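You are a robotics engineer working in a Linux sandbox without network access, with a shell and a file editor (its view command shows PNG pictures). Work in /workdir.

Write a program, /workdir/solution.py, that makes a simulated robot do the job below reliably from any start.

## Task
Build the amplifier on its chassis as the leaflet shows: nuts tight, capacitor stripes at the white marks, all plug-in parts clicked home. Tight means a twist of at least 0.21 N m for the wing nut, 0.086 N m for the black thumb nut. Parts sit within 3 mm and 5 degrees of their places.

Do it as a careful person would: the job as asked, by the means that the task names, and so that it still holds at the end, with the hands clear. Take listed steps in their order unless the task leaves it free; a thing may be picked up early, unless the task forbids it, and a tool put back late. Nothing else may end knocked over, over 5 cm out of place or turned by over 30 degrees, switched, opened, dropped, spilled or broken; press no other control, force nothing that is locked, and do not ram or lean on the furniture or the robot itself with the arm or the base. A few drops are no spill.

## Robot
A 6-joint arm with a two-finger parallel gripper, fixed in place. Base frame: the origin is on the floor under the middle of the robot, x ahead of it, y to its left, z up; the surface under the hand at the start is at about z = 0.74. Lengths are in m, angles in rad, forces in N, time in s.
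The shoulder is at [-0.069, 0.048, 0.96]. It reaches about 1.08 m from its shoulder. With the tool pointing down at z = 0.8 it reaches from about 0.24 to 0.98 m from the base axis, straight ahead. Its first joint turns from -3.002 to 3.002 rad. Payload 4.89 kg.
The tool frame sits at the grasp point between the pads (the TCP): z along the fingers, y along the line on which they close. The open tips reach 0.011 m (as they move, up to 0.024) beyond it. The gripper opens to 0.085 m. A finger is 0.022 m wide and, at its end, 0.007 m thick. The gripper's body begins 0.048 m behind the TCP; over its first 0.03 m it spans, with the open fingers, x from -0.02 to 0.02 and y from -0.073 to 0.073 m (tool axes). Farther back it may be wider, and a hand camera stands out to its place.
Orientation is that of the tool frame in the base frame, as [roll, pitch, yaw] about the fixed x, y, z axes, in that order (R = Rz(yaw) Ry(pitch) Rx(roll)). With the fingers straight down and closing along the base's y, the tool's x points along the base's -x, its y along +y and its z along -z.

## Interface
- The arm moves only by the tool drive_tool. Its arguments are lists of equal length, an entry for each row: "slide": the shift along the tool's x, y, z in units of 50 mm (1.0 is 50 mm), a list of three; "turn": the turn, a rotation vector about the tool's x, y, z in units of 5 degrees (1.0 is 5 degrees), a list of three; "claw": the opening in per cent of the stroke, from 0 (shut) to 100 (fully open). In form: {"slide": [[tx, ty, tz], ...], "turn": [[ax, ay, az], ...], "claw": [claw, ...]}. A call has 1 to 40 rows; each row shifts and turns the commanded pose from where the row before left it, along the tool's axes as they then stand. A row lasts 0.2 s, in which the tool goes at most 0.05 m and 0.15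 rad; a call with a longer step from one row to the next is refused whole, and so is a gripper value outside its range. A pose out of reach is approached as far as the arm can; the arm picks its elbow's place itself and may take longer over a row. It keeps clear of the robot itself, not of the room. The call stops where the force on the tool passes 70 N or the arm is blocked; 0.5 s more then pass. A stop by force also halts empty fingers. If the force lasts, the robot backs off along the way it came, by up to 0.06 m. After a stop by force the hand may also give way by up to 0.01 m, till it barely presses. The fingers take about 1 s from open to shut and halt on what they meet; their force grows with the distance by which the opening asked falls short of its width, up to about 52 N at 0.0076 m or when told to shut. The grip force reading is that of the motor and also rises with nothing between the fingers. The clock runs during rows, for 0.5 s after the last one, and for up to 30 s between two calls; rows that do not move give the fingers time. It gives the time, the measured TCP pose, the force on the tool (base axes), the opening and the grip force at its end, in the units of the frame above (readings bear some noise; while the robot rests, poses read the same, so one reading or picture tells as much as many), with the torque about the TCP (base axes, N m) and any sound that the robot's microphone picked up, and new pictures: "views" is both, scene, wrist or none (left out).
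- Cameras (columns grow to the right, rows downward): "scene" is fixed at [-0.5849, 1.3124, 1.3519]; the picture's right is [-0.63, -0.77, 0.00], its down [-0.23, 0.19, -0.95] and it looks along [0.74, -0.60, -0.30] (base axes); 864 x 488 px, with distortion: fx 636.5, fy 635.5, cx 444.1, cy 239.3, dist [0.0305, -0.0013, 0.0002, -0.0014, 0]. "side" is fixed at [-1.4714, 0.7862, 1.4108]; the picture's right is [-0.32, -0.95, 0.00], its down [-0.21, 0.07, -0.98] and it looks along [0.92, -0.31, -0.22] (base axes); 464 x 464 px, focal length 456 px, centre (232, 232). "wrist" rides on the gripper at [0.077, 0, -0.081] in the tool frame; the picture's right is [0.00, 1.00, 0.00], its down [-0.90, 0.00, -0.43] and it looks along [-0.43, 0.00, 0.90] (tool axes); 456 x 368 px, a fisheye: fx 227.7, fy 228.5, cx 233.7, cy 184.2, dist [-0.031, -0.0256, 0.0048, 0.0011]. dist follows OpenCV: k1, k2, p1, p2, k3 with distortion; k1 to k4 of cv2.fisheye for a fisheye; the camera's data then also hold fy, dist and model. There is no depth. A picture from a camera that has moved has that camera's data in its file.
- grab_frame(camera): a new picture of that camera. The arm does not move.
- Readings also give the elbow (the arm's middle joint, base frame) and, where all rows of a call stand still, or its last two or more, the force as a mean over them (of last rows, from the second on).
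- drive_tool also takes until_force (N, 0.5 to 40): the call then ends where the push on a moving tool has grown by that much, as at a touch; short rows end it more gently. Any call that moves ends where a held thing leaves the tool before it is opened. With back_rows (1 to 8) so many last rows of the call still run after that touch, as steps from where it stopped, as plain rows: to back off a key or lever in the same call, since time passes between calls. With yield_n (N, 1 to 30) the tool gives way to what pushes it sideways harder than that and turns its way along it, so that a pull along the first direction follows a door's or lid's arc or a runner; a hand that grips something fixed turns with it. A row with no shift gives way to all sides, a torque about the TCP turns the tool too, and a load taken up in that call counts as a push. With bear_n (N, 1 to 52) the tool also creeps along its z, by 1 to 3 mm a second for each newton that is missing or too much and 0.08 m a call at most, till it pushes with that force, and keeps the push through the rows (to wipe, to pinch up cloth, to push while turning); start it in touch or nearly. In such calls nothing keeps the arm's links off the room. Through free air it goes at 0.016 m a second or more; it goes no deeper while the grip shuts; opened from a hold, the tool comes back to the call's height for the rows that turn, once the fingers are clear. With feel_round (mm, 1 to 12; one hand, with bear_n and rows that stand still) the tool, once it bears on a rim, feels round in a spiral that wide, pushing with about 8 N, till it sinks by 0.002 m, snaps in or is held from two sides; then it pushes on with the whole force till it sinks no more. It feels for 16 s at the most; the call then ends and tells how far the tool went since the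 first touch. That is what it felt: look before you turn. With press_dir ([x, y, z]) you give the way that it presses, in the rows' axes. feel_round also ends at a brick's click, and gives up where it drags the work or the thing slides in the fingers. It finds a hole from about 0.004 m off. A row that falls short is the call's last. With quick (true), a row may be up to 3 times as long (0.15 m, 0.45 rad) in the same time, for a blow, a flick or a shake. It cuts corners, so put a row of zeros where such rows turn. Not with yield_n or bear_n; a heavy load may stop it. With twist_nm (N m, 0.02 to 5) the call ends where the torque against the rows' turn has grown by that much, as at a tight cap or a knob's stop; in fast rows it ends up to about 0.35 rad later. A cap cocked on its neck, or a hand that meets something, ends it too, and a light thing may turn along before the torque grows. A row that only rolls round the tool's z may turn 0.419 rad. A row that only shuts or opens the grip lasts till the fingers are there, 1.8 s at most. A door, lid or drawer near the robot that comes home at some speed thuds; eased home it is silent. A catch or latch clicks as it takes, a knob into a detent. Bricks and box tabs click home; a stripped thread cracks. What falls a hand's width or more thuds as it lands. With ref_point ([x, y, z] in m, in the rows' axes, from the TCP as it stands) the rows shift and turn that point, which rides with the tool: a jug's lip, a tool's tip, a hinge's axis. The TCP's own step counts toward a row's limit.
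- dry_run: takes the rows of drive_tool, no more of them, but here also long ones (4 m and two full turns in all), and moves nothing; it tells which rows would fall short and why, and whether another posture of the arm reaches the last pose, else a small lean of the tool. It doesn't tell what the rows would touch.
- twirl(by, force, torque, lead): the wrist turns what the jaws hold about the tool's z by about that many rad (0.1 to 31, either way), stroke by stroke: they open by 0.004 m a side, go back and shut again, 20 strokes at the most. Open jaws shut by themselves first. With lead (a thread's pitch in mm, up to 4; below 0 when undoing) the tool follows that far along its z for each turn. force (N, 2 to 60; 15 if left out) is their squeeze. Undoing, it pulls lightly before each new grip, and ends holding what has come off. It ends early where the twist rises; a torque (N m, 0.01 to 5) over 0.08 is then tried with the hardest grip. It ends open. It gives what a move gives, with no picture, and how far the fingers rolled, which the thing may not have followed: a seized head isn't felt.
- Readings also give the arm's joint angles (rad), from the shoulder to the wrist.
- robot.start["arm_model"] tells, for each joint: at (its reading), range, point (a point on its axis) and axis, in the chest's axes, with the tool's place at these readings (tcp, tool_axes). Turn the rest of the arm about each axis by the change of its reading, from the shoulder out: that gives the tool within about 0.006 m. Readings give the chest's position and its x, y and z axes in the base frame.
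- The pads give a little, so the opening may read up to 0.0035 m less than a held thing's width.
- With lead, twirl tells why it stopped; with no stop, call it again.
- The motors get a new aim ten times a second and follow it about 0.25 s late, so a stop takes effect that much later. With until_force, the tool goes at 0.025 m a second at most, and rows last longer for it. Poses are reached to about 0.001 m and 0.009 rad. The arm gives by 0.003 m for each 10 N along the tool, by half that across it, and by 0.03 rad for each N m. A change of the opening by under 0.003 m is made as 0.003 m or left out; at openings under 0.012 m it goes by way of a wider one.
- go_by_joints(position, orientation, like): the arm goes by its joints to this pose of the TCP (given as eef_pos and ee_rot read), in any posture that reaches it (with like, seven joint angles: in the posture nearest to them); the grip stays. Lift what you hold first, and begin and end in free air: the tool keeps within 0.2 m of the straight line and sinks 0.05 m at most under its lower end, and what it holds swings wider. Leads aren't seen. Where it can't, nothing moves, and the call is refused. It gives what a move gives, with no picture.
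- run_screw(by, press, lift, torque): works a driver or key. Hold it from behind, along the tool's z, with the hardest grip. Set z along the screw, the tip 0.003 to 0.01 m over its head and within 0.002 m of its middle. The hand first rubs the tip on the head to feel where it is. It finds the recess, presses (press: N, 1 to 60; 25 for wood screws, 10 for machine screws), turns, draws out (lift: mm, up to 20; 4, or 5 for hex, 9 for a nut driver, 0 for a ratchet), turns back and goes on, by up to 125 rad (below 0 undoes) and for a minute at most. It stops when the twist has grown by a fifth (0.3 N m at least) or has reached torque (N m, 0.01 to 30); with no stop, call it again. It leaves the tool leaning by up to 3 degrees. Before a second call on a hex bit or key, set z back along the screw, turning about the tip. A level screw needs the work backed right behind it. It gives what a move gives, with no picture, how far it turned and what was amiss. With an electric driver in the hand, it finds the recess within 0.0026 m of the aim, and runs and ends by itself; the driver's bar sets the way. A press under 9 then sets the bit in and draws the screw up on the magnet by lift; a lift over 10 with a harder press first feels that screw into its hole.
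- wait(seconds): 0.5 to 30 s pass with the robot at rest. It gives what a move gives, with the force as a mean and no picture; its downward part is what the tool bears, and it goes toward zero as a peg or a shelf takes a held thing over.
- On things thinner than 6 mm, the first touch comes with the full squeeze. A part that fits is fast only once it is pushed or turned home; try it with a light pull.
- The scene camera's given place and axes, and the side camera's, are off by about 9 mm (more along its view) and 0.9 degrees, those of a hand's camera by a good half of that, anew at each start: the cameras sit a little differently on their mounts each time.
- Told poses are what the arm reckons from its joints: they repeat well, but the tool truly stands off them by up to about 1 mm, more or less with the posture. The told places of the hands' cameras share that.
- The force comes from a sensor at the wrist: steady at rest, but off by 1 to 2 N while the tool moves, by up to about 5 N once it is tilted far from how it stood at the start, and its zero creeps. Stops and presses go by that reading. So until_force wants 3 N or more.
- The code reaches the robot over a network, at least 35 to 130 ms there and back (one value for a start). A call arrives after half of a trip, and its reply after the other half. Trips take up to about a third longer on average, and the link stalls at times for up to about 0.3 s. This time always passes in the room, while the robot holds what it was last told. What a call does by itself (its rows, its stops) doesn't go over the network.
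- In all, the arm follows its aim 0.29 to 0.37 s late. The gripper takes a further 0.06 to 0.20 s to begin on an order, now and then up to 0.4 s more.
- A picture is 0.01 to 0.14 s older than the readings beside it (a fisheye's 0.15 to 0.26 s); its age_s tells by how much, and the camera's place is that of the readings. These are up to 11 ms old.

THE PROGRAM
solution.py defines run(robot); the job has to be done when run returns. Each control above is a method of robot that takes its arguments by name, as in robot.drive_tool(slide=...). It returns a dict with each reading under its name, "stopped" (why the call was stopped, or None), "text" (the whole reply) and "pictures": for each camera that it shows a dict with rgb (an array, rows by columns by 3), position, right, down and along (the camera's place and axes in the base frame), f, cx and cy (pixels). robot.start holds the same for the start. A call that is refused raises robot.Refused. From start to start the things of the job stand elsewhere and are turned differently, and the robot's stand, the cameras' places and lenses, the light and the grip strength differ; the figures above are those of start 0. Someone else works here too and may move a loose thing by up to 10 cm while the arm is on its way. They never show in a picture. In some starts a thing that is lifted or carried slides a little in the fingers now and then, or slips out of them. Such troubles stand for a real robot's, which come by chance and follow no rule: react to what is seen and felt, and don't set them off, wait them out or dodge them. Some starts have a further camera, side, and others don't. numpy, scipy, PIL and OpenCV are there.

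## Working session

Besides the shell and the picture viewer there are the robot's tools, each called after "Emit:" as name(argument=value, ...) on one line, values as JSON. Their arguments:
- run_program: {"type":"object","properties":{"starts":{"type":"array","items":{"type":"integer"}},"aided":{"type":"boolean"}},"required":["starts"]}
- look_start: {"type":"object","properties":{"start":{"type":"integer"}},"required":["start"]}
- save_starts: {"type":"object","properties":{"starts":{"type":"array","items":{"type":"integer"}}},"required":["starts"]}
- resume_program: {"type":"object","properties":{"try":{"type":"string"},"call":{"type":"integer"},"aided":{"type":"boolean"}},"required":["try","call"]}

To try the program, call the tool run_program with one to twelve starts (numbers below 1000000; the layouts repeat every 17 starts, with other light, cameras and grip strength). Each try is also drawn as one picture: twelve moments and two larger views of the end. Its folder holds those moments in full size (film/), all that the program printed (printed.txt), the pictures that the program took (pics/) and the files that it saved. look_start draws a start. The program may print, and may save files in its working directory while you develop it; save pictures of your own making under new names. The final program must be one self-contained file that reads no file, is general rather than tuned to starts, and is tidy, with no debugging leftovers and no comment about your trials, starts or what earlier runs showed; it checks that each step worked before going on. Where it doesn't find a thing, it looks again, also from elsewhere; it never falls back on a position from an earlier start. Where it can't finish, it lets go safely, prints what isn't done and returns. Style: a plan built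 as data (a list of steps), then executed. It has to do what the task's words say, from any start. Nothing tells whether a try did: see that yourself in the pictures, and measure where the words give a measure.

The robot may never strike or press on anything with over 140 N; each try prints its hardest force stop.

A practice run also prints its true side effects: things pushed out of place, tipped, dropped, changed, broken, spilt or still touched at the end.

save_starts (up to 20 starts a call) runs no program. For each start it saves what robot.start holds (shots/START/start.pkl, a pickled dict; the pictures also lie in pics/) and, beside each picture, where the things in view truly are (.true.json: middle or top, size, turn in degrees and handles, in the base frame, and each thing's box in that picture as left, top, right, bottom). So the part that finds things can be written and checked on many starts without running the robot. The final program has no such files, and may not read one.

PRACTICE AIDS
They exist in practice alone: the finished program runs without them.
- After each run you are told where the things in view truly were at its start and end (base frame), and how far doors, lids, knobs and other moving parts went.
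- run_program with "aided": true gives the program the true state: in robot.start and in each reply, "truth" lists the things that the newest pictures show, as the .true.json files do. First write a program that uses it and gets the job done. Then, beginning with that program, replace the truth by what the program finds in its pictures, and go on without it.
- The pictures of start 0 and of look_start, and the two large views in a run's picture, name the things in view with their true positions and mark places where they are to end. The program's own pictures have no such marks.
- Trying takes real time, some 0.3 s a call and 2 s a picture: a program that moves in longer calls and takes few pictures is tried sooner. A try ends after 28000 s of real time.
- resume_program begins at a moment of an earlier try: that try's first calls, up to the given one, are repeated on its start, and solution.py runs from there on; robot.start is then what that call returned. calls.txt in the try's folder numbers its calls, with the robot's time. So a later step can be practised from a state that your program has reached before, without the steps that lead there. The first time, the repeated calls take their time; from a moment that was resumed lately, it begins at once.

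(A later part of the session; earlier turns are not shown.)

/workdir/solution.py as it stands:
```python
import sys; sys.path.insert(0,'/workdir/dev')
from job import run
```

```bash
cd /workdir; cat src/p60*.py src/p70*.py
```

```text
# ---------------------------------------------------------------- what is known to stand where

@dataclass(eq=False)
class Thing:
    """likeness: how well the search bore it out; merit: how well close views did, if there were any."""
    kind: Kind
    pose: np.ndarray
    fitted: bool = False
    likeness: float = 1.0
    merit: float = None

    @property
    def doubted(self):
        return self.merit is not None and self.merit < self.kind.sure

    @property
    def middle(self):
        return self.kind.middle_at(self.pose)

    def outline(self):
        return cv2.convexHull(np.float32(carry(self.pose, self.kind.corners)[:, :2]))

    def covers(self, point, margin):
        return cv2.pointPolygonTest(self.outline(), (float(point[0]), float(point[1])), True) > -margin


class World:
    """The things with a model, and the relief of all else."""

    FAR = 0.03

    def __init__(self):
        self.things = []
        self.level = BENCH_HEIGHT
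        self.relief = self.roofs = None

    def take_relief(self, relief):
        self.relief, self.level = relief, relief.frame[2, 3]
        self.roofs = [cv2.dilate(relief.heights, cv2.getStructuringElement(cv2.MORPH_ELLIPSE, (n, n)))
                      for n in (3, 11, 21)]

    def add(self, thing):
        """Enters a thing, which then stands for what the relief had in its place."""
        self.things.append(thing)
        self.relief.leave_out(thing.kind, thing.pose, 0.012)
        self.take_relief(self.relief)

    def fitted(self, kind):
        return next(thing for thing in self.things if thing.fitted and thing.kind is kind)

    def move_assembly(self, member, pose):
        """Moves the chassis and all that is fitted to it so that one of them comes to a pose."""
        change = pose @ inverse(member.pose)
        for thing in self.things:
            if thing.fitted:
                thing.pose = change @ thing.pose

    def scene(self, point, without=(), within=0.08):
        """The models that may show near a point."""
        return [(thing.kind.solids, thing.pose) for thing in self.things if thing not in without
                and length(thing.middle - point) < thing.kind.radius + within]

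    def room(self, points, radii, without=(), only=None):
        """The room, up to FAR, that is left round each of some balls."""
        flat, radii = points.reshape(-1, 3), np.broadcast_to(radii, points.shape[:-1]).ravel()
        room = np.full(len(flat), self.FAR)
        if only is None:
            roof = 0 if self.relief is None else np.choose(
                np.digitize(radii, (0.008, 0.032)), [self.relief.at(r, flat) for r in self.roofs])
            room = np.minimum(room, flat[:, 2] - radii - self.level - roof)
        for thing in only or self.things:
            near = np.flatnonzero(np.linalg.norm(flat - thing.middle, axis=1)
                                  < thing.kind.radius + radii + self.FAR)
            if thing in without or not len(near):
                continue
            local = carry(inverse(thing.pose), flat[near])
            for solid in thing.kind.solids:
                close = np.linalg.norm(local - solid.middle, axis=1) < solid.radius + radii[near] + room[near]
                if close.any():
                    some = near[close]
                    room[some] = np.minimum(room[some], solid.distance(local[close]) - radii[some])
        return room.reshape(points.shape[:-1])

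    def free_distance(self, without):
        """For each cell of the relief, how far the nearest thing or edge of the bench is."""
        free = np.uint8(self.relief.bench & (self.relief.heights == 0))
        for thing in self.things:
            if thing not in without:
                corners = self.relief.index(carry(thing.pose, thing.kind.corners))
                cv2.fillConvexPoly(free, cv2.convexHull(np.int32(np.rint(corners))), 0)
        return cv2.distanceTransform(free, cv2.DIST_L2, 5) * self.relief.PITCH


# ---------------------------------------------------------------- planning grips and ways

HOVER = 0.045
LEAN_LIMIT = 62 * DEG


@dataclass
class Move:
    """A way to take a thing to a goal. hold is the tool's pose in the thing's frame."""
    cost: float
    hold: np.ndarray
    width: float
    opening: float
    source: np.ndarray
    goal: np.ndarray


def lean_of(tool):
    return math.acos(np.clip(-tool[2, 2], -1, 1))


def grip_frames(kind, pose):
    """Each grip of a kind with each way to turn the finger tips, which stand at the grip's middle."""
    level = math.atan2(pose[2, 1], pose[2, 0]) if kind.cylinder and abs(pose[2, 2]) < 0.9 else 0
    for grip in kind.grips:
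        spins = range(SPINS // kind.twins if kind.cylinder else 1)
        other = X if grip.axis[2] else Z
        for spin, sign, step in itertools.product(spins, (1, -1), range(1 if grip.axis[2] else 24)):
            frame = np.eye(4)
            frame[:3, :3] = np.array([np.cross(other, sign * grip.axis), sign * grip.axis, -other]).T
            spun = turn((level + spin * math.tau / SPINS) * Z)
            frame = spun @ shift(*grip.patch.mean(0)) @ frame @ turn(step * 15 * DEG * Y)
            yield grip, frame, carry(inverse(frame) @ spun, grip.patch)


def seatings(patch):
    """Where the tips may stand from a grip's middle, and how well the pads cover its faces there."""
    deepest = min(patch[:, 2].max() / MM + 5, 34 + patch[:, 2].min() / MM)
    places = np.array([(x, 0, z) for x in (0, -2, 2, -4, 4, -6, 6, -8, 8)
                       for z in np.arange(deepest, patch[:, 2].min() / MM + 2.5, -1.0)]) * MM
    away = patch - places[:, None]
    cover = np.clip(np.minimum(0.011 - np.abs(away[..., 0]), -away[..., 2]) / 0.002, 0, 1).mean(1)
    worth = cover - 25 * np.abs(places[:, 0])
    return places[cover > 0.25], worth[cover > 0.25]


class Planner:
    def __init__(self, world, kinematics):
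        self.world, self.kinematics = world, kinematics

    def body_balls(self, angles, extra=()):
        """Balls round the wrist, the forearm and the hand's body, and more in the tool's frame."""
        (elbow, end, root, centre), tool = self.kinematics.chain(angles)
        balls = np.vstack([HAND_BALLS, *extra])
        return np.vstack([np.c_[carry(tool, balls[:, :3]), balls[:, 3]], [*centre, 0.068], [*root, 0.068],
                          *[[*(end + (elbow - end) * k / 4), 0.066] for k in range(3)]])

    def body_room(self, postures, extra=(), without=()):
        balls = np.array([self.body_balls(angles, extra) for angles in postures])
        return self.world.room(balls[..., :3], balls[..., 3], without).min(1)

    def view_posture(self, tool):
        """The joint angles for looking from a pose with open fingers; None where there is no room."""
        angles = self.kinematics.joints(tool, 0.1)
        if angles is None or angles[2] < 0.3 or abs(math.sin(angles[4])) < 0.35:
            return None
        return angles if self.body_room([angles], [finger_balls(STROKE)])[0] > 0.009 else None

    def posture_cost(self, tool, without=()):
        """How awkward it is for the arm to come down to this pose; None where it cannot."""
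        angles = self.kinematics.joints(tool, 0.12)
        if angles is None or self.kinematics.joints(shift(0, 0, HOVER + 0.02) @ tool) is None:
            return None
        room = self.body_room([angles], without=without)[0]
        if room < 0 or abs(math.sin(angles[4])) < 0.35:
            return None
        return (0.3 * max(0, 1 - room / 0.015) + 0.3 * max(0, 0.6 - angles[2])
                + 0.01 * angles[5] ** 2 + 0.15 * lean_of(tool) ** 2)

    def seating_costs(self, thing, pose, tips, width, opening, places):
        """The cost of each place of the tips about a pose of the tips; inf where they do not fit."""
        tool = tips @ shift(0, 0, -tip_depth(width))
        cost = self.posture_cost(tool, [thing])
        if cost is None:
            return None
        skin = np.vstack([finger_points(opening), finger_points(width + 0.0025)])
        points = carry(tool, skin[None, :, :3] + places[:, None])
        room = self.world.room(points, skin[:, 3], [thing]).min(1)
        own = self.world.room(points, skin[:, 3], only=[Thing(thing.kind, pose)]).min(1)
        return np.where(np.minimum(room, own) > 0, cost + 0.5 * np.maximum(0, 1 - room / 0.002), np.inf)

    def moves(self, thing, goals, leans=(0, LEAN_LIMIT)):
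        """Ways to take a thing to any of some poses, with a lean in a range there, best first."""
        kind, found, known = thing.kind, [], {}

        def cheapest(poses, limits, grip, frame, opening, places):
            options = []
            for pose in poses:
                tips = pose @ frame
                if abs(tips[2, 1]) < 0.4 and limits[0] <= lean_of(tips) <= limits[1]:
                    key = (grip, len(places), *np.round(tips[:3].ravel(), 4))
                    if key not in known:
                        known[key] = self.seating_costs(thing, pose, tips, grip.width, opening, places)
                    if known[key] is not None:
                        options.append((known[key] + 3 * abs(tips[2, 1]), pose))
            return options

        sources, goals = kind.same_as(thing.pose), [same for goal in goals for same in kind.same_as(goal)]
        for grip, frame, patch in grip_frames(kind, thing.pose):
            if not any(leans[0] <= lean_of(goal @ frame) <= leans[1] for goal in goals):
                continue
            places, worth = seatings(patch)
            opening = grip.width + 0.007
            starts = cheapest(sources, (0, LEAN_LIMIT), grip, frame, opening, places)
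            if not starts or np.isinf([cost for cost, _ in starts]).all():
                continue
            start_costs = np.array([cost for cost, _ in starts])
            for cost, goal in cheapest(goals, leans, grip, frame, opening, places):
                total = cost + start_costs.min(0) - worth
                best = total.argmin()
                if np.isfinite(total[best]):
                    hold = frame @ shift(*places[best] - tip_depth(grip.width) * Z)
                    found.append(Move(total[best], hold, grip.width, opening,
                                      starts[start_costs[:, best].argmin()][1], goal))
        return sorted(found, key=lambda move: move.cost)

    def spots(self, thing, towards, count=4):
        """Roomy places on the bench, well within reach, to put a thing down on its way."""
        relief, free = self.world.relief, self.world.free_distance([thing])
        cells = relief.cells[..., :2]
        out = np.linalg.norm(cells - self.kinematics.base[:2], axis=-1)
        way = np.linalg.norm(cells - thing.middle[:2], axis=-1) + np.linalg.norm(cells - towards[:2], axis=-1)
        worth = np.minimum(free, thing.kind.radius + 0.06) - 0.06 * way - np.maximum(0, np.abs(out - 0.6) - 0.14)
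        for _ in range(count):
            spot = cells.reshape(-1, 2)[worth.argmax()]
            worth[np.linalg.norm(cells - spot, axis=-1) < 0.09] = -1
            yield spot, free

    def resting_places(self, thing, stance, spot, free):
        """Poses of a thing in a stance on a spot that leave room round it."""
        kind = thing.kind
        low, high = kind.corners.min(0), kind.corners.max(0)
        box = np.stack(np.meshgrid(*np.linspace(low, high, 9).T), -1).reshape(-1, 3)
        twins = kind.twins if abs(stance[2, 2]) > 0.9 else 1
        poses = [kind.resting(turn(yaw * DEG * Z) @ stance, spot, self.world.level)
                 for yaw in np.arange(0, 360 / twins, 15 if twins == SPINS else 30)]
        return [pose for pose in poses if self.world.relief.at(free, carry(pose, box)).min() > 0.012]

    def rolls_over(self, tips, gap, thing):
        """The tool straight down with its tips at a point, rolls from there, and the room at each."""
        tool = pointing_down(tips + tip_depth(gap) * Z, heading(tips - self.kinematics.base))
        tool = tool @ turn(-self.kinematics.joints(tool, -1)[5] * Z)
        rolls, skin = np.arange(-160, 161, 2.5) * DEG, finger_points(gap)
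        poses = [tool @ turn(roll * Z) for roll in rolls]
        room = self.world.room(np.array([carry(pose, skin[:, :3]) for pose in poses]), skin[:, 3], [thing])
        return tool, rolls, np.where([self.posture_cost(pose, [thing]) is None for pose in poses], -1, room.min(1))

    def lifts(self, pose, angles, height):
        """Postures over a pose: swung up from the shoulder, straight up, and up towards the robot."""
        inward = np.r_[unit(self.kinematics.base[:2] - pose[:2, 3]), 0]
        places = [max(0, height) * (Z + slant * inward) for slant in (0, 0.6)]
        postures = [self.kinematics.joints(shift(*place) @ pose, -0.02) for place in places]
        return [self.kinematics.raised(angles, height)] + [other for other in postures if other is not None]

    def way(self, start, goal, extra, without=()):
        """Legs of tool poses from one pose in the air to another, as low as is free; or None."""
        def free(first, last):
            return self.body_room(self.kinematics.between(first, last, 4), extra, without).min() >= least

        ends = [self.kinematics.joints(pose, -0.02) for pose in (start, goal)]
        if ends[0] is None or ends[1] is None:
            return None
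        least = min(0.008, *self.body_room(ends, extra, without) - 0.001)
        lower, higher = sorted((start[2, 3], goal[2, 3]))
        for level in [lower, *(higher + np.arange(0, 0.4, 0.025))]:
            lifted = [next((up for up in self.lifts(pose, end, level - pose[2, 3]) if free(end, up)), None)
                      for pose, end in zip((start, goal), ends)]
            if lifted[0] is not None and lifted[1] is not None and free(*lifted):
                corners = [ends[0], *lifted, ends[1]]
                return [[self.kinematics.chain(q)[1] for q in self.kinematics.between(a, b)]
                        for a, b in zip(corners, corners[1:]) if length(a - b) > 1e-6]
        return None
# ---------------------------------------------------------------- going about

def above(pose, height):
    return shift(0, 0, height) @ pose


class Pilot:
    """Takes the hand, and what it holds, through the air. hold is the tool's pose in that thing's frame."""

    def __init__(self, robot):
        self.arm = Arm(robot)
        self.world = World()
        self.planner = Planner(self.world, self.arm.kinematics)
        self.held = self.hold = None

    def go(self, poses, **options):
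        if not self.arm.follow(poses, **options):
            raise Setback(f'the arm stopped: {self.arm.stopped}')

    def go_warily(self, pose, force=8):
        """A straight way that ends at a touch. One stop alone may come from the sensor's noise."""
        for _ in range(2):
            if self.arm.follow([pose], pace=0.005, rest=2, until_force=force):
                return True
        return False

    def balls(self, gap):
        """Balls round the fingers, as they are and at a gap, and round their load (tool frame)."""
        balls = [finger_balls(self.arm.gap), finger_balls(gap)]
        if self.held:
            points = carry(inverse(self.hold), self.held.kind.skin)
            balls.append(np.c_[points, np.full(len(points), 0.004)])
        return balls

    def clear_of(self, tool, balls):
        """The lowest pose straight over one of the tool in which the balls have room."""
        for _ in range(20):
            angles = self.arm.kinematics.joints(tool, -0.02)
            if (angles is None or self.arm.kinematics.joints(above(tool, 0.005)) is None
                    or self.planner.body_room([angles], balls)[0] > 0.008):
                break
            tool = above(tool, 0.005)
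        return tool

    def travel(self, goal, gap=None):
        """Goes to a pose in the air. On the way, empty fingers go to the gap if one is given."""
        balls = self.balls(self.arm.gap if gap is None else gap)
        first, last = self.clear_of(self.arm.aim, balls), self.clear_of(goal, balls)
        legs = self.planner.way(first, last, balls)
        if legs is None:
            raise Setback('there is no free way')
        if first is not self.arm.aim:
            self.go([first], pace=0.02, rest=1)
        if gap is not None:
            self.arm.claw = 100 * gap / STROKE
        self.go([pose for leg in legs for pose in leg + leg[-1:]], rest=2)
        if last is not goal and not self.go_warily(goal):
            raise Setback('the hand met something on its way down')

    def can_reach(self, tool):
        balls = self.balls(STROKE)
        return self.planner.way(self.clear_of(self.arm.aim, balls), tool, balls) is not None

    def look_from(self, tool):
        self.travel(tool, STROKE)
        return self.arm.look()
```

```bash
cd /workdir; cat src/p75*.py src/p80*.py
```

```text
# ---------------------------------------------------------------- finding things

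# Places of the camera in the chassis's frame: (x, y) for a survey of the bench round it and for a
# closer sweep, and (x, y, height, yaw, lean) for finding how the camera sits on the hand.
SURVEY = [(-0.4, -0.15), (-0.15, -0.17), (0.1, -0.17), (0.35, -0.17), (0.55, -0.15),
          (0.5, 0.08), (0.3, 0.08), (0, 0.02), (-0.35, 0.05)]
SWEEP = [(side * x, y) for side, y in ((1, -0.25), (-1, -0.08), (1, 0.1)) for x in np.linspace(-0.6, 0.6, 8)]
GAUGING = [(0, -0.05, 0.2, 0, 0), (0.1, 0, 0.17, 1.5, 0), (-0.1, 0, 0.17, -1.5, 0),
           (0, -0.16, 0.15, 0, 0.5), (0.024, 0.018, 0.19, 2.2, -0.3), (-0.024, 0.018, 0.19, -2.2, -0.3)]
BIG = [BOARD, PAD, DISC, RING, COVER, CONTROL, CARD, CAPACITOR, CARD_RACK]
SMALL = [RELAY, FUSE, WING_NUT, THUMB_NUT, ORANGE_KNOB, GREY_KNOB]
SIGHT = np.array([-0.35, 0, 0.937])
ASKEW = (0.01, 0.01, 0.004, 0.15, 0.15, 0.3)


def camera_at(point, yaw, lean=0.0):
    """The pose of the tool that puts its camera at a point."""
    tool = pointing_down((0, 0, 0), yaw, lean)
    return shift(*point - carry(tool, place_of(CAMERA_IN_TOOL))) @ tool


class Scout:
    """Looks for things with the hand camera and enters them in the world."""

    def __init__(self, pilot, counts):
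        self.pilot, self.counts = pilot, counts
        self.arm, self.world, self.planner = pilot.arm, pilot.world, pilot.planner
        self.chassis = None

    def take_stock(self):
        self.pilot.go([above(self.arm.aim, max(0, HIGH - self.arm.aim[2, 3]))])
        overview = self.find_chassis()
        views = self.survey(SURVEY, 0.33) + [overview]
        self.map_bench(views)
        self.gauge_lens(overview)
        self.map_bench(views)
        for kinds in [[kind] for kind in BIG] + [SMALL]:
            self.enter(views, kinds)

    def within_reach(self, tool):
        """The tool's pose, drawn towards the robot as far as needed; None if that does not help."""
        inward = np.r_[unit(self.arm.kinematics.base[:2] - tool[:2, 3]), 0]
        for step in np.arange(0, 0.3, 0.015):
            if self.planner.view_posture(shift(*step * inward) @ tool) is not None:
                return shift(*step * inward) @ tool
        return None

    def find_chassis(self):
        """Looks round from high up, and returns a view from over the chassis."""
        for out, bearing in itertools.product((0.42, 0.62), (35, -15, 80, -60, 120, -105, 160, -150)):
            place = self.arm.kinematics.base + out * turn(bearing * DEG * Z)[:3, 0]
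            tool = self.within_reach(camera_at(np.r_[place[:2], HIGH + 0.08], bearing * DEG))
            guess = None if tool is None else chassis_guess(self.pilot.look_from(tool))
            if guess is None:
                continue
            yaw = heading(place_of(guess))
            tool = self.within_reach(camera_at(place_of(guess) + turn(yaw * Z)[:3, :3] @ (-0.08, 0, 0.4), yaw))
            view = self.pilot.look_from(tool)
            guess = chassis_guess(view)
            if guess is not None:
                pose, score = fit_chassis(view, guess)
                if score > 0.1:
                    self.chassis = Thing(CHASSIS, pose, fitted=True)
                    return view
        raise Setback('the chassis is not to be seen')

    def survey(self, stations, height, yaw=0.0):
        """Views from those of some stations that the arm can get to."""
        frame, views = self.chassis.pose, []
        for x, y in stations:
            tool = self.within_reach(camera_at(carry(frame, (x, y, height)), heading(frame[:3, 1]) + yaw))
            if tool is not None and self.pilot.can_reach(tool):
                views.append(self.pilot.look_from(tool))
        return views

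    def map_bench(self, views):
        relief = Relief(views, self.chassis.pose)
        leaflet = relief.leaflet()
        self.world.take_relief(relief)
        self.world.things = []
        self.world.add(self.chassis)
        if leaflet is not None:
            self.world.add(Thing(LEAFLET, leaflet))

    def gauge_lens(self, overview):
        views, frame = [overview], self.chassis.pose
        for x, y, height, yaw, lean in GAUGING:
            for more in (0, 0.03, 0.06, 0.09):
                tool = camera_at(carry(frame, (x, y, height + more)), heading(frame[:3, 1]) + yaw, lean)
                if self.planner.view_posture(tool) is not None:
                    views.append(self.pilot.look_from(tool))
                    break
        self.chassis.pose, = fit_lens(self.arm.lens, [(views, CHASSIS.solids, frame)])

    def enter(self, views, kinds):
        """Enters the likeliest sightings of some kinds, as many of each as are still missing."""
        def free(point, margin=0.002):
            return (self.world.relief.at(self.world.relief.bench, point)
                    and length(point - self.chassis.middle) < 0.7
                    and not any(length((thing.middle - point)[:2]) < 0.008 if thing.doubted
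                                else thing.covers(point, margin)
                                for thing in self.world.things if thing.kind is not CARD_RACK))

        around = [(CHASSIS.solids, self.chassis.pose)]
        found = [Thing(kind, pose, likeness=likeness) for kind in kinds for rest in kind.rests
                 for likeness, pose in sightings(views, kind, self.world.level + rest, free, around)]
        for thing in sorted(found, key=lambda thing: -thing.likeness):
            known = sum(other.kind is thing.kind and not other.doubted for other in self.world.things)
            if thing.likeness > 0.25 and known < self.counts.get(thing.kind, 1) and free(thing.middle, 0.004):
                self.world.things = [other for other in self.world.things
                                     if not (other.doubted and other.covers(thing.middle, 0.01))]
                self.world.add(thing)

    def look_closely(self, thing, lean, yaw=None):
        """A close view of a thing with about this lean, and heading if one is given; or None."""
        point, options = thing.middle, []
        roll = self.arm.reply['joint angles'][-1]
        distance = 0.165 + 0.5 * max(0, thing.kind.radius - 0.03)
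        for towards, tilt, more in itertools.product(np.arange(24) * 15 * DEG, (0, 0.25, 0.5, 0.75), (0, 0.05)):
            tool = pointing_down((0, 0, 0), towards, tilt)
            eye = point - (distance + more) * tool[:3, :3] @ SIGHT
            tool = camera_at(eye, towards, tilt)
            angles = self.planner.view_posture(tool)
            if angles is not None:
                line = point + np.outer(np.arange(0.02, 0.12, 0.008), unit(eye - point))
                hidden = self.world.room(line, 0.006, [thing]).min() < 0
                astray = 0.1 * abs(angles[5] - roll) if yaw is None else abs(wrapped(towards - yaw))
                cost = 2 * abs(tilt - lean) + 10 * more + astray + 0.04 * angles[5] ** 2 + 2 * hidden
                options.append((cost, tool))
        for _, tool in sorted(options, key=lambda option: option[0])[:12]:
            if self.pilot.can_reach(tool):
                return self.pilot.look_from(tool)
        return None

    def identify(self, thing, views):
        """Corrects a thing's kind and pose by what views show in its place, and sets its merit."""
        around, found = self.world.scene(thing.middle, [thing]), []
        for kind in SMALL if thing.kind in SMALL else [thing.kind]:
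            levels = [self.world.level + rest for rest in kind.rests]
            if self.chassis.covers(thing.middle, 0):
                levels = [thing.kind.lowest(thing.pose)]
            for level, stance in itertools.product(levels, kind.stances):
                likeness, pose = recognise(views, kind, thing.middle, level, 0.008, around, [stance])
                pose, fit = fit_pose(views, kind.solids, pose, around=around)
                found.append((likeness + fit, fit, kind, pose))
        thing.merit, fit, thing.kind, thing.pose = max(found, key=lambda option: option[0])
        if len(views) > 1:
            askew, better = fit_pose(views, thing.kind.solids, thing.pose, ASKEW, around, WIDE_TO_FINE)
            thing.merit += max(0, better - fit - 0.15)
            if better > fit + 0.3 and length(as_six(inverse(thing.pose) @ askew)[3:]) > 6 * DEG:
                thing.pose = askew

    def examine(self, thing):
        """Looks at a thing from above and aslant, and returns the views."""
        kind, pose, views = thing.kind, thing.pose, [self.look_closely(thing, 0)]
        if views[0] is None:
            thing.merit = 0.0
            return []
        self.identify(thing, views)
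        yaws = [heading(thing.middle - views[0].eye) + math.copysign(1.5, self.arm.reply['joint angles'][-1])]
        if thing.kind is CAPACITOR and abs(thing.pose[2, 2]) < 0.5:
            yaws = [heading(end * thing.pose[:3, 2]) for end in (1, -1)]
        views += filter(None, [self.look_closely(thing, 0.5, yaw) for yaw in yaws])
        self.identify(thing, views)
        if thing.doubted:
            if thing.merit < 0.6 * thing.kind.sure:
                thing.kind, thing.pose = kind, pose
            if all(paints_at(view, thing.middle) == BENCH for view in views):
                self.world.things.remove(thing)
            self.enter(views, [kind])
        else:
            self.refit_neighbours(thing, views)
        return views

    def refit_neighbours(self, thing, views):
        for other in self.world.things:
            if (other is not thing and not other.fitted and other.kind is not LEAFLET
                    and other.covers(thing.middle, thing.kind.radius + 0.035)):
                pose, fit = fit_pose(views, other.kind.solids, other.pose, ON_LEVEL,
                                     self.world.scene(other.middle, [other]), WIDE_TO_FINE)
                if fit > 0.15:
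                    other.pose = pose

    def candidates(self, kind):
        """What may be a part of this kind: things that are known, then what searches turn up."""
        def known(wanted):
            while things := [thing for thing in self.world.things if not thing.fitted and wanted(thing)]:
                yield max(things, key=lambda thing: thing.likeness)

        def own(thing):
            return thing.kind is kind and not thing.doubted

        def mistakable(thing):
            return kind in SMALL and thing.kind in SMALL and thing.merit is None

        yield from itertools.islice(known(own), 4)
        for stations, height, yaw in ((SURVEY, 0.3, 0.5), (SWEEP, 0.22, 0.0)):
            views = self.survey(stations, height, yaw)
            for _ in range(2):
                self.enter(views, [kind])
                yield from itertools.islice(known(own), 2)
            yield from known(mistakable)

    def find(self, kind):
        """A loose part of this kind that close views bear out, and those views."""
        for thing in self.candidates(kind):
            views = self.examine(thing)
            if thing.kind is kind and not thing.doubted:
                return thing, views
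        nearly = [thing for thing in self.world.things if thing.kind is kind and thing.doubted]
        for thing in sorted(nearly, key=lambda thing: -thing.merit)[:1]:
            views = self.examine(thing)
            if thing.kind is kind and thing.merit > 0.6 * kind.sure:
                return thing, views
        raise Setback(f'no {kind.name} is to be seen')
# ---------------------------------------------------------------- handling parts

STIFFNESS = 3000
# How far a part is expected to sit from where it was gripped, and how far it may slide (tool axes).
IN_HAND = (0.0015, 0.0005, 0.0005, 0.004, 0.005, 0.01)
SLIDING = (0.005, 0.0005, 0.005, 0.02, 0.25, 0.02)


class Handler:
    """Takes parts up, lowers them by feel and lets them go."""

    def __init__(self, pilot, scout):
        self.pilot, self.scout = pilot, scout
        self.arm, self.world, self.planner = pilot.arm, pilot.world, pilot.planner
        self.move = None
        self.unloaded = 0.0

    @property
    def held_pose(self):
        return self.arm.pose @ inverse(self.pilot.hold)

    @property
    def push(self):
        return self.arm.force[2] - self.unloaded

    @property
    def snapped(self):
        return 'snap' in self.arm.heard

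    def holds(self):
        return abs(self.arm.gap - self.move.width + 0.001) < 0.003 and not self.arm.lost

    def fetch(self, kind, goal, leans):
        """Takes a part so that it can go to a goal, if need be after turning or moving it."""
        for _ in range(4):
            thing, views = self.scout.find(kind)
            moves = self.planner.moves(thing, [goal], leans)
            self.take(thing, moves[0] if moves else self.restaging(thing, goal), views)
            if moves:
                return
            self.set_down(self.move.goal)
        raise Setback(f'the {kind.name} cannot be taken so that it fits')

    def restaging(self, thing, goal):
        """A move to a roomy spot, from which the part is easier to fit: upright, if that can be."""
        for stance in sorted(thing.kind.stances, key=lambda stance: stance is not UPRIGHT):
            for spot, free in self.planner.spots(thing, place_of(goal)):
                moves = self.planner.moves(thing, self.planner.resting_places(thing, stance, spot, free))
                if moves:
                    return moves[0]
        raise Setback(f'there is no room to grip the {thing.kind.name}')

    def take(self, thing, move, views):
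        thing.pose, self.move = move.source, move
        self.pilot.travel(above(thing.pose @ move.hold, HOVER), move.opening)
        if views:
            thing.pose, _ = fit_pose(views + [self.arm.look()], thing.kind.solids, thing.pose,
                                     around=self.world.scene(thing.middle, [thing]))
        tool = thing.pose @ move.hold
        self.pilot.go([above(tool, HOVER)])
        if not (self.pilot.go_warily(above(tool, 0.004)) and self.arm.follow([tool], pace=0.002, rest=2)):
            raise Setback(f'the fingers met something over the {thing.kind.name}')
        # The pads centre and square the part; along them, it stays where it was.
        hold = move.hold @ nudge(as_six(inverse(tool) @ self.arm.pose) * (1, 0, 1, 0, 1, 0))
        self.arm.grip(move.width - thing.kind.squeeze)
        self.arm.follow([], rest=3, loaded=True)
        if not self.holds():
            self.arm.grip(move.opening)
            raise Setback(f'the fingers did not close on the {thing.kind.name}')
        unloaded = self.arm.force[2]
        self.pilot.go([above(self.arm.aim, 0.004)], pace=0.002, rest=3, loaded=True)
        if unloaded - self.arm.force[2] > 8:
            self.arm.follow([tool], pace=0.002, rest=1)
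            self.arm.grip(move.opening)
            raise Setback(f'the {thing.kind.name} does not come up')
        self.world.things.remove(thing)
        self.pilot.held, self.pilot.hold = thing, hold
        self.pilot.go([above(self.arm.aim, HOVER)], pace=0.02, rest=1)

    def measure_hold(self, view):
        """Corrects the hold by a view, and returns the part's pose."""
        part, axes = self.pilot.held, view.tool[:3, :3]
        if not self.holds():
            raise Setback(f'the {part.kind.name} has left the fingers')
        expected = view.tool @ inverse(self.pilot.hold)
        around = self.world.scene(place_of(expected), within=0.15)
        spin = np.r_[np.zeros(5), 0.04 * (part.kind is CAPACITOR)]
        pose, fit = fit_pose([view], part.kind.solids, expected, IN_HAND + spin, around, axes=axes)
        slid, better = fit_pose([view], part.kind.solids, expected, SLIDING + spin, around, WIDE_TO_FINE, axes)
        if better > fit + 0.25:
            self.pilot.hold = inverse(slid) @ view.tool
            raise Setback(f'the {part.kind.name} has slid in the fingers')
        self.pilot.hold = inverse(pose) @ view.tool
        return pose

    def sink(self, depth, limit, step):
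        """Goes down in steps till a snap or a push over the limit, or for a depth through free air."""
        self.arm.follow([], rest=3)
        self.unloaded, self.arm.heard = self.arm.force[2], ''
        floor = self.arm.pose[2, 3] - depth
        for _ in range(int((depth + 2 * limit / STIFFNESS) / step) + 3):
            self.pilot.go([above(self.arm.aim, -step)], rest=3, loaded=True)
            if self.snapped or self.push > limit or self.arm.pose[2, 3] < floor:
                break

    def ease(self):
        """Takes all but a light touch off what the hand presses on."""
        for _ in range(3):
            if self.push > 5:
                self.arm.follow([above(self.arm.aim, (self.push - 3) / STIFFNESS)], pace=0.004, rest=3, loaded=True)

    def feel_round(self, force):
        """Rubs the held part on the rim that it rests on, till it drops in."""
        self.ease()
        self.arm.follow([], rest=1, bear_n=force, feel_round=3, press_dir=(-self.arm.aim[2, :3]).tolist())
        self.arm.follow([], rest=3, loaded=True)

    def withdraw(self):
        self.pilot.go([above(self.arm.aim, 0.004)], pace=0.002)
        self.pilot.go([above(self.arm.aim, HOVER)], pace=0.02, rest=1)

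    def let_go(self):
        """Releases the held part where it is, and returns it."""
        self.ease()
        part = self.pilot.held
        part.pose, part.likeness, part.merit = self.held_pose, 2.0, None
        self.arm.grip(self.move.opening)
        self.pilot.held = None
        self.world.add(part)
        self.withdraw()
        return part

    def set_down(self, pose):
        tool = pose @ self.pilot.hold
        self.pilot.travel(above(tool, HOVER))
        if self.pilot.go_warily(above(tool, 0.005)):
            self.sink(0.008, 2, 0.001)
        else:
            self.unloaded = self.arm.force[2]
        self.let_go()

    def press(self, part, top, limit, step):
        """Presses with the shut finger tips on a part whose top is to come to a point, till it snaps."""
        tool, rolls, room = self.planner.rolls_over(top, 0, part)
        best = (np.minimum(room, 0.003) - 0.0002 * np.abs(rolls)).argmax()
        if room[best] < 0:
            raise Setback(f'there is no room to press the {part.kind.name}')
        proud = max(0, part.kind.highest(part.pose) - top[2]) + 0.003
        tool = above(tool @ turn(rolls[best] * Z), proud)
        self.pilot.travel(above(tool, 0.025), 0.0)
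        self.arm.grip(0)
        self.pilot.go_warily(tool)
        self.sink(proud + 0.002, limit, step)
        self.ease()
        self.withdraw()
        return self.snapped

    def recover(self):
        """Gets the hand clear after a setback, and puts back what it still holds."""
        part = self.pilot.held
        if part and not self.holds():
            part.pose = part.kind.resting(self.move.source, place_of(self.arm.pose), self.world.level)
            part.likeness, part.merit, self.pilot.held = 2.0, None, None
            self.world.things.append(part)
        lifted = above(self.arm.aim, 0.06)
        free = self.arm.kinematics.joints(lifted) is None or self.pilot.go_warily(lifted, 14)
        if self.pilot.held and free:
            self.set_down(self.move.source)
        elif self.pilot.held:
            self.unloaded = self.arm.force[2]
            self.let_go()
```

```bash
cd /workdir; cat src/p90*.py; cat dev/job.py dev/st.py dev/ed.py dev/build.py
```

```text
# ---------------------------------------------------------------- fitting parts

PITCH = 0.8 * MM
PUSH_IN_GRIP, PUSH_WITH_TIPS = 31, 58


@dataclass
class Wrench:
    """How the fingers turn a nut: their gap on it, shut on it and clear of it, the height of their
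    tips over its base, and the twist to reach (N m), which is well over what counts as tight."""
    width: float
    squeeze: float
    opening: float
    height: float
    twist: float


WRENCHES = {WING_NUT: Wrench(0.0035, 0.0, 0.039, 0.0105, 0.36),
            THUMB_NUT: Wrench(0.0156, 0.010, 0.0205, 0.013, 0.15)}


@dataclass
class Step:
    """A part goes to a seat in the frame of a base. Heights over the seat (mm): at entry, it would
    meet a rim if it were off; at rest, it comes to bear if it is not."""
    name: str
    method: str
    kind: Kind
    base: Kind
    seat: np.ndarray
    entry: float
    rest: float = 0.0
    lean: float = 0.02


class Builder:
    """Carries out steps. Each method ends with the part fitted, or raises a Setback."""

    def __init__(self, robot, plan):
        counts = {step.kind: sum(other.kind is step.kind for other in plan) for step in plan}
        self.pilot = Pilot(robot)
        self.scout = Scout(self.pilot, counts)
        self.handler = Handler(self.pilot, self.scout)
        self.arm, self.world, self.planner = self.pilot.arm, self.pilot.world, self.pilot.planner

    def do(self, step):
        base = self.world.fitted(step.base)
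        self.handler.fetch(step.kind, above(base.pose @ step.seat, step.rest * MM), (0, step.lean))
        part, seat = self.pilot.held, inverse(base.pose) @ above(self.handler.move.goal, -step.rest * MM)
        getattr(self, step.method)(step, base, seat)
        if step.kind is not WING_NUT:
            part.pose = base.pose @ seat
        part.fitted = True

    def line_up(self, step, base, seat):
        """Holds the part over its seat and measures both in one picture. Returns the seat's pose."""
        self.pilot.travel(above(base.pose @ seat @ self.pilot.hold, max(step.entry + 5, 20) * MM))
        self.arm.follow([], rest=1)
        view = self.arm.look()
        held = (step.kind.solids, self.handler.measure_hold(view))
        pose, fit = fit_pose([view], base.kind.solids, base.pose,
                             around=[held, *self.world.scene(base.middle, [base], 0.2)])
        if fit < 0:
            raise Setback(f'the {base.kind.name} is not where it was')
        self.world.move_assembly(base, pose)
        self.arm.go_exactly(above(base.pose @ seat @ self.pilot.hold, (step.entry + 2) * MM))
        return base.pose @ seat

    def height_over(self, goal):
        """How high the held part is over its goal, in millimetres."""
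        return (self.handler.held_pose[2, 3] - goal[2, 3]) / MM

    def bring_in(self, step, base, seat):
        """Lowers the held part over its bolt or pins, till it rests."""
        goal, highest = self.line_up(step, base, seat), step.rest + min(3.0, 0.55 * (step.entry - step.rest))
        self.handler.sink((step.entry - step.rest + 6) * MM, 4, 0.002)
        if highest < self.height_over(goal) < step.entry + 1.5:
            self.handler.feel_round(8)
        if not step.rest - 3 < self.height_over(goal) < highest:
            raise Setback(f'the {step.kind.name} stopped {self.height_over(goal):.1f} mm over its seat')
        return goal

    def lay(self, step, base, seat):
        self.bring_in(step, base, seat)
        self.handler.let_go()

    def plug(self, step, base, seat):
        goal = self.line_up(step, base, seat)
        self.handler.sink((step.entry + 3) * MM, PUSH_IN_GRIP, 0.002)
        if not self.handler.snapped and self.height_over(goal) > step.entry - 1.5:
            self.handler.feel_round(PUSH_IN_GRIP)
        self.handler.ease()
        height = self.height_over(goal)
        if not self.handler.snapped and not 0.5 < height < step.entry + 0.5:
            raise Setback(f'the {step.kind.name} stopped {height:.1f} mm over its seat, without a click')
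        part, top = self.handler.let_go(), np.r_[goal[:2, 3], step.kind.highest(goal)]
        if not self.handler.snapped and not self.handler.press(part, top, PUSH_WITH_TIPS, 0.002):
            raise Setback(f'the {step.kind.name} does not click home')

    def clip_in(self, step, base, seat):
        """Lays a fuse on its clips and presses it in. If it lies too far along, it is laid anew."""
        for _ in range(4):
            goal = self.line_up(step, base, seat)
            self.handler.sink((step.entry + 2 - step.rest) * MM, 1.5, 0.001)
            fuse = self.handler.let_go()
            top = np.r_[FUSE.middle_at(goal)[:2], FUSE.highest(goal)]
            if self.handler.press(fuse, top, 28, 0.001):
                return
            self.handler.take(fuse, replace(self.handler.move, source=above(goal, 2.2 * MM)), [])
        raise Setback('the fuse does not click home')

    def screw_on(self, step, base, seat):
        goal = self.bring_in(step, base, seat)
        nut = self.handler.let_go()
        nut.pose[2, 3] = goal[2, 3]
        wrench, thread = WRENCHES[nut.kind], step.rest * MM / PITCH * math.tau
        turned, tight = self.tighten(nut, wrench, thread)
        self.arm.grip(wrench.opening)
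        self.handler.withdraw()
        if not tight or turned < 0.7 * thread:
            trouble = Setback if turned < 1 else Impasse
            raise trouble(f'the {nut.kind.name} is not home and tight after {turned / math.tau:.1f} turns')

    def stroke(self, nut, wrench):
        """The tool's pose on the seated nut, and the widest span of rolls, half a turn at most."""
        tips = place_of(nut.pose) + (wrench.height + tip_depth(wrench.width) - tip_depth(wrench.opening)) * Z
        tool, rolls, room = self.planner.rolls_over(tips, wrench.opening, nut)
        spans = [(rolls[first], rolls[last]) for first, last in itertools.combinations(range(len(rolls)), 2)
                 if rolls[last] - rolls[first] < math.pi + 0.01 and room[first:last + 1].min() > 0]
        if not spans:
            raise Setback(f'there is no room to turn the {nut.kind.name}')
        return tool, *max(spans, key=lambda span: span[1] - span[0] - 0.01 * abs(span[0] + span[1]))

    def tighten(self, nut, wrench, thread):
        """Turns a nut down a thread (rad) by strokes. Returns how far it went and whether it is tight.

        A quick stroke ends where the twist rises. That takes the load off, so the twist is then
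        built up again in small steps.
        """
        arm, (tool, first, last) = self.arm, self.stroke(nut, wrench)

        def roll_of(pose):
            return heading((inverse(tool) @ pose)[:3, 0])

        def on_nut():
            return above(tool, max(0, thread - turned) * PITCH / math.tau) @ turn(roll * Z)

        def rolled(angle):
            return [arm.aim @ turn(angle * part * Z) for part in (0.5, 1)]

        roll = first + (roll_of(nut.pose) - first) % math.pi * (nut.kind is WING_NUT)
        turned, wary = 0.0, 0
        self.pilot.travel(above(on_nut(), 0.03), wrench.opening)
        if not self.pilot.go_warily(on_nut()):
            return turned, False
        slack = arm.steady_twist()
        arm.grip(wrench.squeeze)
        for _ in range(250):
            if abs(arm.gap - wrench.width) > 0.003 or turned > 1.6 * thread:
                break
            if wary:
                arm.follow(rolled(min(last - roll, 0.08))[1:], rest=1, loaded=True)
            else:
                arm.follow(rolled(last - roll), pace=0.12, rest=1, loaded=True, twist_nm=0.8 * wrench.twist)
            turned, roll = turned + roll_of(arm.pose) - roll, roll_of(arm.pose)
            nut.pose = nut.pose @ turn((roll_of(nut.pose) - roll) * Z)
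            snug = 'torque' in (arm.stopped or '') or arm.twist - slack > 0.45 * wrench.twist
            if wary and arm.twist - slack > 0.8 * wrench.twist and arm.steady_twist() - slack > wrench.twist:
                return turned, True
            wary = 4 if snug else max(0, wary - 1)
            if roll > last - 0.03:
                arm.grip(wrench.opening)
                back, roll = first - roll, first
                if not arm.follow([*rolled(back), on_nut()], pace=0.12):
                    break
                arm.grip(wrench.squeeze)
        return turned, False

    def attempt(self, action, *arguments, times=6):
        """Repeats an action that meets with setbacks, and returns whether it came off."""
        for _ in range(times):
            try:
                action(*arguments)
                return True
            except Setback as setback:
                print(f'Setback: {setback}.')
            except Impasse as impasse:
                print(f'Giving up: {impasse}.')
                return False
            for _ in range(3):
                try:
                    self.handler.recover()
                    break
                except Setback as setback:
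                    print(f'Setback while clearing up: {setback}.')
            else:
                return False
        return False

    def leave(self):
        """Lets go of what may still be held, as low as can be, and takes the hand clear."""
        if self.pilot.held:
            self.pilot.go_warily(above(self.arm.aim, self.world.level - self.arm.aim[2, 3]))
            self.arm.grip(self.handler.move.opening)
        self.arm.follow([above(self.arm.aim, max(0, HIGH - 0.06 - self.arm.aim[2, 3]))], pace=0.02, rest=2)


# ---------------------------------------------------------------- the job, as the leaflet shows it

def at(x, y, z, stance=UPRIGHT):
    return shift(x * MM, y * MM, z * MM) @ stance


PLAN = [
    Step('rubber pad on the bolt', 'lay', PAD, CHASSIS, at(BOLT_X, 0, 8), entry=45, rest=2),
    Step('ring transformer on the pad', 'lay', RING, CHASSIS, at(BOLT_X, 0, 12), entry=41),
    Step('clamp disc on the transformer', 'lay', DISC, CHASSIS, at(BOLT_X, 0, 42), entry=11),
    Step('wing nut', 'screw_on', WING_NUT, CHASSIS, at(BOLT_X, 0, 46), entry=7.3, rest=5),
    Step('main board on the studs', 'lay', BOARD, CHASSIS, at(BOARD_X, 0, 20), entry=9, lean=LEAN_LIMIT),
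    Step('back thumb nut', 'screw_on', THUMB_NUT, CHASSIS, at(BOARD_X - 96, 61, 22), entry=7.3, rest=5),
    Step('front thumb nut', 'screw_on', THUMB_NUT, CHASSIS, at(BOARD_X + 96, -61, 22), entry=7.3, rest=5),
    Step('back fuse', 'clip_in', FUSE, BOARD, at(-50, -19, 12.2, X_UP), entry=4.5, rest=2.6),
    Step('front fuse', 'clip_in', FUSE, BOARD, at(-50, -41, 12.2, X_UP), entry=4.5, rest=2.6),
    Step('relay', 'plug', RELAY, BOARD, at(-66, 28, 2), entry=6),
    Step('fuse cover', 'plug', COVER, BOARD, at(-66, -30, 2.5), entry=10),
    Step('back capacitor', 'plug', CAPACITOR, BOARD, at(-15, 40, 2.5), entry=8.5),
    Step('front capacitor', 'plug', CAPACITOR, BOARD, at(-15, -40, 2.5), entry=8.5),
    Step('left amplifier card', 'plug', CARD, BOARD, at(30, 30, 2.5), entry=8.5, lean=LEAN_LIMIT),
    Step('right amplifier card', 'plug', CARD, BOARD, at(68, 30, 2.5), entry=8.5, lean=LEAN_LIMIT),
    Step('control board', 'plug', CONTROL, BOARD, at(48, -34, 2.5), entry=5),
    Step('left grey knob', 'plug', GREY_KNOB, CONTROL, at(POTS[0], 0, 21.3), entry=10),
    Step('middle grey knob', 'plug', GREY_KNOB, CONTROL, at(POTS[1], 0, 21.3), entry=10),
    Step('orange knob', 'plug', ORANGE_KNOB, CONTROL, at(POTS[2], 0, 21.3), entry=10),
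]


def run(robot):
    builder, left = Builder(robot, PLAN), list(PLAN)
    if builder.attempt(builder.scout.take_stock, times=2):
        while left and builder.attempt(builder.do, left[0]):
            print(f'Done: {left.pop(0).name}.')
    builder.leave()
    print('Not done: ' + ', '.join(step.name for step in left) + '.' if left else 'The amplifier is built.')
"""dev wrapper: logs, overlays, states for resuming"""
import lib, io, traceback, builtins
from lib import *
S=G(dict(n=0,clock=0,truth=[],fits=[],b=None,k=0,t0=time.time(),hook=None))
def log(*a): open('log.txt','a').write(f'{S.n} '+' '.join(str(x) for x in a)+'\n')
def r1(x,k=1): return np.round(np.array(x,float)*k,1).tolist()
class Proxy:
    def __init__(s,r): s.r=r; s.start=r.start; s.Refused=r.Refused
    def __getattr__(s,name):
        def call(**k):
            S.n+=1; o=getattr(s.r,name)(**k); S.clock=o.get('clock',S.clock)
            if name=='grab_frame': S.truth=o.get('truth',[]); S.pic=S.n
            if o.get('stopped') and 'twist_nm' not in k: log('  stop:',o['stopped'][:60],r1(o['ft_force']),o['finger_gap'])
            if o.get('heard'): log('  heard:',o['heard'])
            return o
        return call
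_fit=lib.fit_pose
def fit_pose_(views,solids,pose,leeway=ON_LEVEL,around=(),*a,**k):
    P,f=_fit(views,solids,pose,leeway,around,*a,**k); S.fits.append((views,solids,pose,P,f,around)); del S.fits[:-5]; return P,f
lib.fit_pose=fit_pose_
def draw(name,views,solids,P,around):
    try: cv2.imwrite(f'o{S.n:04d}_{name.replace(" ","")}.jpg',np.hstack([overlay(v,solids,P,around,size=300,label=f'{S.n} {name}') for v in views]))
    except Exception as e: log('draw',e)
def vs_truth(t):
    c=[u for u in S.truth if length(np.array(u['centre'])-t.middle)<.025]
    if not c: return ''
    u=min(c,key=lambda u:length(np.array(u['centre'])-t.middle)); return f"| true {u['name'][-9:]} d{r1(t.middle-u['centre'],1e3)} tilt {u['tilt']}"
def wrap(cls,name):
    def deco(f):
        old=getattr(cls,name); setattr(cls,name,lambda s,*a,**k:f(old,s,*a,**k))
    return deco
def inch(s,p): return r1(carry(inverse(S.b.scout.chassis.pose),p),1e3)
@wrap(Arm,'look')
def _(old,s):
    v=old(s); v.name=str(S.n); open('views.txt','a').write(f'{S.n} {v.gap}\n'); return v
@wrap(Scout,'take_stock')
def _(old,s):
    old(s); pickle.dump(s.arm.lens,open('lens.pkl','wb')); log('stock',round(time.time()-S.t0),'s level',r1(s.world.level-.74,1e3),'mount',r1(as_six(s.arm.lens.error),1e3),[(t.kind.name[:7],round(float(t.likeness),2)) for t in s.world.things])
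@wrap(Scout,'examine')
def _(old,s,t):
    k,m=t.kind,t.middle; V=old(s,t); log(f' examine {k.name}->{t.kind.name} merit {t.merit:.2f} at',inch(s,t.middle),'moved',r1(t.middle-m,1e3),'z',r1(t.pose[2,:3]),'DOUBT'*bool(t.doubted),vs_truth(t))
    draw('ex '+t.kind.name,V,t.kind.solids,t.pose,s.world.scene(t.middle,[t])); return V
@wrap(Scout,'enter')
def _(old,s,views,kinds):
    before=list(s.world.things); t0=time.time(); old(s,views,kinds)
    if S.k: log(' enter',len(views),'views',kinds[0].name,[(round(float(t.likeness),2),inch(s,t.middle)) for t in s.world.things if t not in before],f'{time.time()-t0:.0f}s')
@wrap(Handler,'take')
def _(old,s,t,m,views):
    log(f' take cost {m.cost:.2f} lean {lean_of(m.source@m.hold)/DEG:.0f}/{lean_of(m.goal@m.hold)/DEG:.0f} w{m.width*1e3:.0f} tip',r1(carry(m.hold,[0,0,tip_depth(m.width)]),1e3)); old(s,t,m,views)
    V,so,P0,P,f,ar=S.fits[-1]; log('   hover',r1(t.kind.middle_at(P)-t.kind.middle_at(P0),1e3),f'{f:.2f} gap',s.arm.gap,'F',r1(s.arm.force))
@wrap(Handler,'measure_hold')
def _(old,s,v):
    S.fits.clear()
    try: return old(s,v)
    finally:
        k=s.pilot.held.kind; txt=[]
        for V,so,P0,P,f,ar in S.fits:
            R=v.tool[:3,:3].T; txt+=[r1(R@(k.middle_at(P)-k.middle_at(P0)),1e3),r1(R@as_six(P@inverse(P0))[3:],1/DEG),f'{f:.2f}']
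        if S.fits: draw('hold '+k.name,V,so,S.fits[0][3],ar); log('  hold',*txt,vs_truth(Thing(k,S.fits[0][3])))
@wrap(Builder,'line_up')
def _(old,s,step,base,seat):
    try:
        S.goal=g=old(s,step,base,seat); e=inverse(g)@s.handler.held_pose; log('  lined up: off',r1((step.kind.middle_at(s.handler.held_pose)-step.kind.middle_at(g))@base.pose[:3,:3],1e3)[:2],r1(as_six(e)[3:],1e3)); return g
    finally:
        V,so,P0,P,f,ar=S.fits[-1] if S.fits else [None]*6
        if so is base.kind.solids: log('  base',r1((place_of(P@seat)-place_of(P0@seat))@P[:3,:3],1e3),f'{f:.2f}'); draw('base',V,so,P,ar)
@wrap(Handler,'sink')
def _(old,s,depth,limit,step):
    L=[]; go=s.pilot.go; z0=s.arm.pose[2,3]
    def go_(*a,**k):
        go(*a,**k); h=(s.held_pose[2,3]-S.goal[2,3]) if s.pilot.held and limit!=2 else s.arm.pose[2,3]-z0
        L.append(f'{h*1e3:.1f}:{s.push:.0f}'+('*' if s.snapped else ''))
    s.pilot.go=go_
    try: old(s,depth,limit,step)
    finally: del s.pilot.go; log('  sink',' '.join(L[-14:]),'F',r1(s.arm.force))
@wrap(Handler,'feel_round')
def _(old,s,f):
    p=s.held_pose; old(s,f); log('  FEEL',r1((place_of(s.held_pose)-place_of(p))@S.b.scout.chassis.pose[:3,:3],1e3),f'h {(s.held_pose[2,3]-S.goal[2,3])*1e3:.1f} push {s.push:.0f}','snap'*s.snapped)
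@wrap(Handler,'press')
def _(old,s,*a):
    log('  PRESS'); return old(s,*a)
@wrap(Builder,'stroke')
def _(old,s,*a):
    r=old(s,*a); log('  span',r1(r[1:],1/DEG)); return r
@wrap(Builder,'tighten')
def _(old,s,*a):
    T=[]; st=s.arm.steady_twist; s.arm.steady_twist=lambda:(T.append(st()),T[-1])[1]; r=None
    L=[]; fo=s.arm.follow
    def fo_(p,**k):
        ok=fo(p,**k)
        if p and k.get('loaded'): L.append(f"{'Q' if 'twist_nm' in k else ''}{s.arm.twist:.2f}{'' if ok else '!' if 'torque' in s.arm.stopped else '?'}")
        return ok
    s.arm.follow=fo_
    try: r=old(s,*a); return r
    finally: del s.arm.steady_twist,s.arm.follow; log('  strokes',len(L),' '.join(L[-24:]),'F',r1(s.arm.force)); log('  turned',r and (round(r[0],1),r[1]),'twists',np.round(T,2).tolist()[-16:],len(T),'gap',s.arm.gap)
class P_(pickle.Pickler):
    def persistent_id(s,o):
        if isinstance(o,Kind): return o.name
        if isinstance(o,Proxy): return 'robot'
def dump(b):
    P_(open(f'st{S.n:04d}.pkl','wb')).dump((b,S.n,S.k,S.left))
@wrap(Builder,'do')
def _(old,s,step):
    S.k+=1; S.left=PLAN.index(step); dump(s); log(f'== {step.name} clock {S.clock:.0f} real {time.time()-S.t0:.0f}'); return old(s,step)
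def print_(*a):
    t=' '.join(map(str,a))
    if not t.startswith('Done'): log('!!',t); builtins.print(S.n,t.replace('Setback: ','')[:80])
lib.print=print_
def run(robot,state=None,upto=None):
    proxy=Proxy(robot); left=list(PLAN)
    try:
        if state:
            class U(pickle.Unpickler):
                def persistent_load(s,i): return proxy if i=='robot' else KINDS[i]
            b,S.n,S.k,first=U(open(state,'rb')).load(); S.b=b; left=left[first:upto]; ok=True
        else: S.b=b=Builder(proxy,PLAN); ok=b.attempt(b.scout.take_stock,times=2); left=left[:upto]
        if S.hook: S.hook(b)
        while ok and left and b.attempt(b.do,left[0]): left.pop(0)
        if not left and upto: S.left=upto; dump(b); return
        b.leave(); print_('left:',len(left),left[0].name if left else '','real',round(time.time()-S.t0))
        if not left:
            v=b.pilot.look_from(b.scout.within_reach(camera_at(carry(b.scout.chassis.pose,(0,-.07,.25)),heading(b.scout.chassis.pose[:3,1])))); cv2.imwrite('final.png',v.raw[...,::-1])
    except Exception: print_('CRASH'); builtins.print(traceback.format_exc()[-700:]); log(traceback.format_exc())
from lib import *
def state(path):
    class U(pickle.Unpickler):
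        def persistent_load(s,i): return None if i=='robot' else KINDS[i]
    return U(open(path,'rb')).load()[0]
def sub(f,a,b):
    f='/workdir/src/'+[n for n in __import__('os').listdir('/workdir/src') if n.startswith(f)][0] if f[0]=='p' else f
    s=open(f).read(); assert s.count(a)==1,(f,a,s.count(a)); open(f,'w').write(s.replace(a,b))
def between(f,a,z,b):
    f='/workdir/src/'+[n for n in __import__('os').listdir('/workdir/src') if n.startswith(f)][0] if f[0]=='p' else f
    s=open(f).read(); assert s.count(a)==1,(f,a,s.count(a)); i=s.index(a); j=s.index(z,i) if z else len(s); open(f,'w').write(s[:i]+b+s[j:])
import glob
parts=[open(f).read().strip('\n') for f in sorted(glob.glob('/workdir/src/p*.py'))]
open('/workdir/solution.py','w').write('\n\n\n'.join(parts)+'\n')
```

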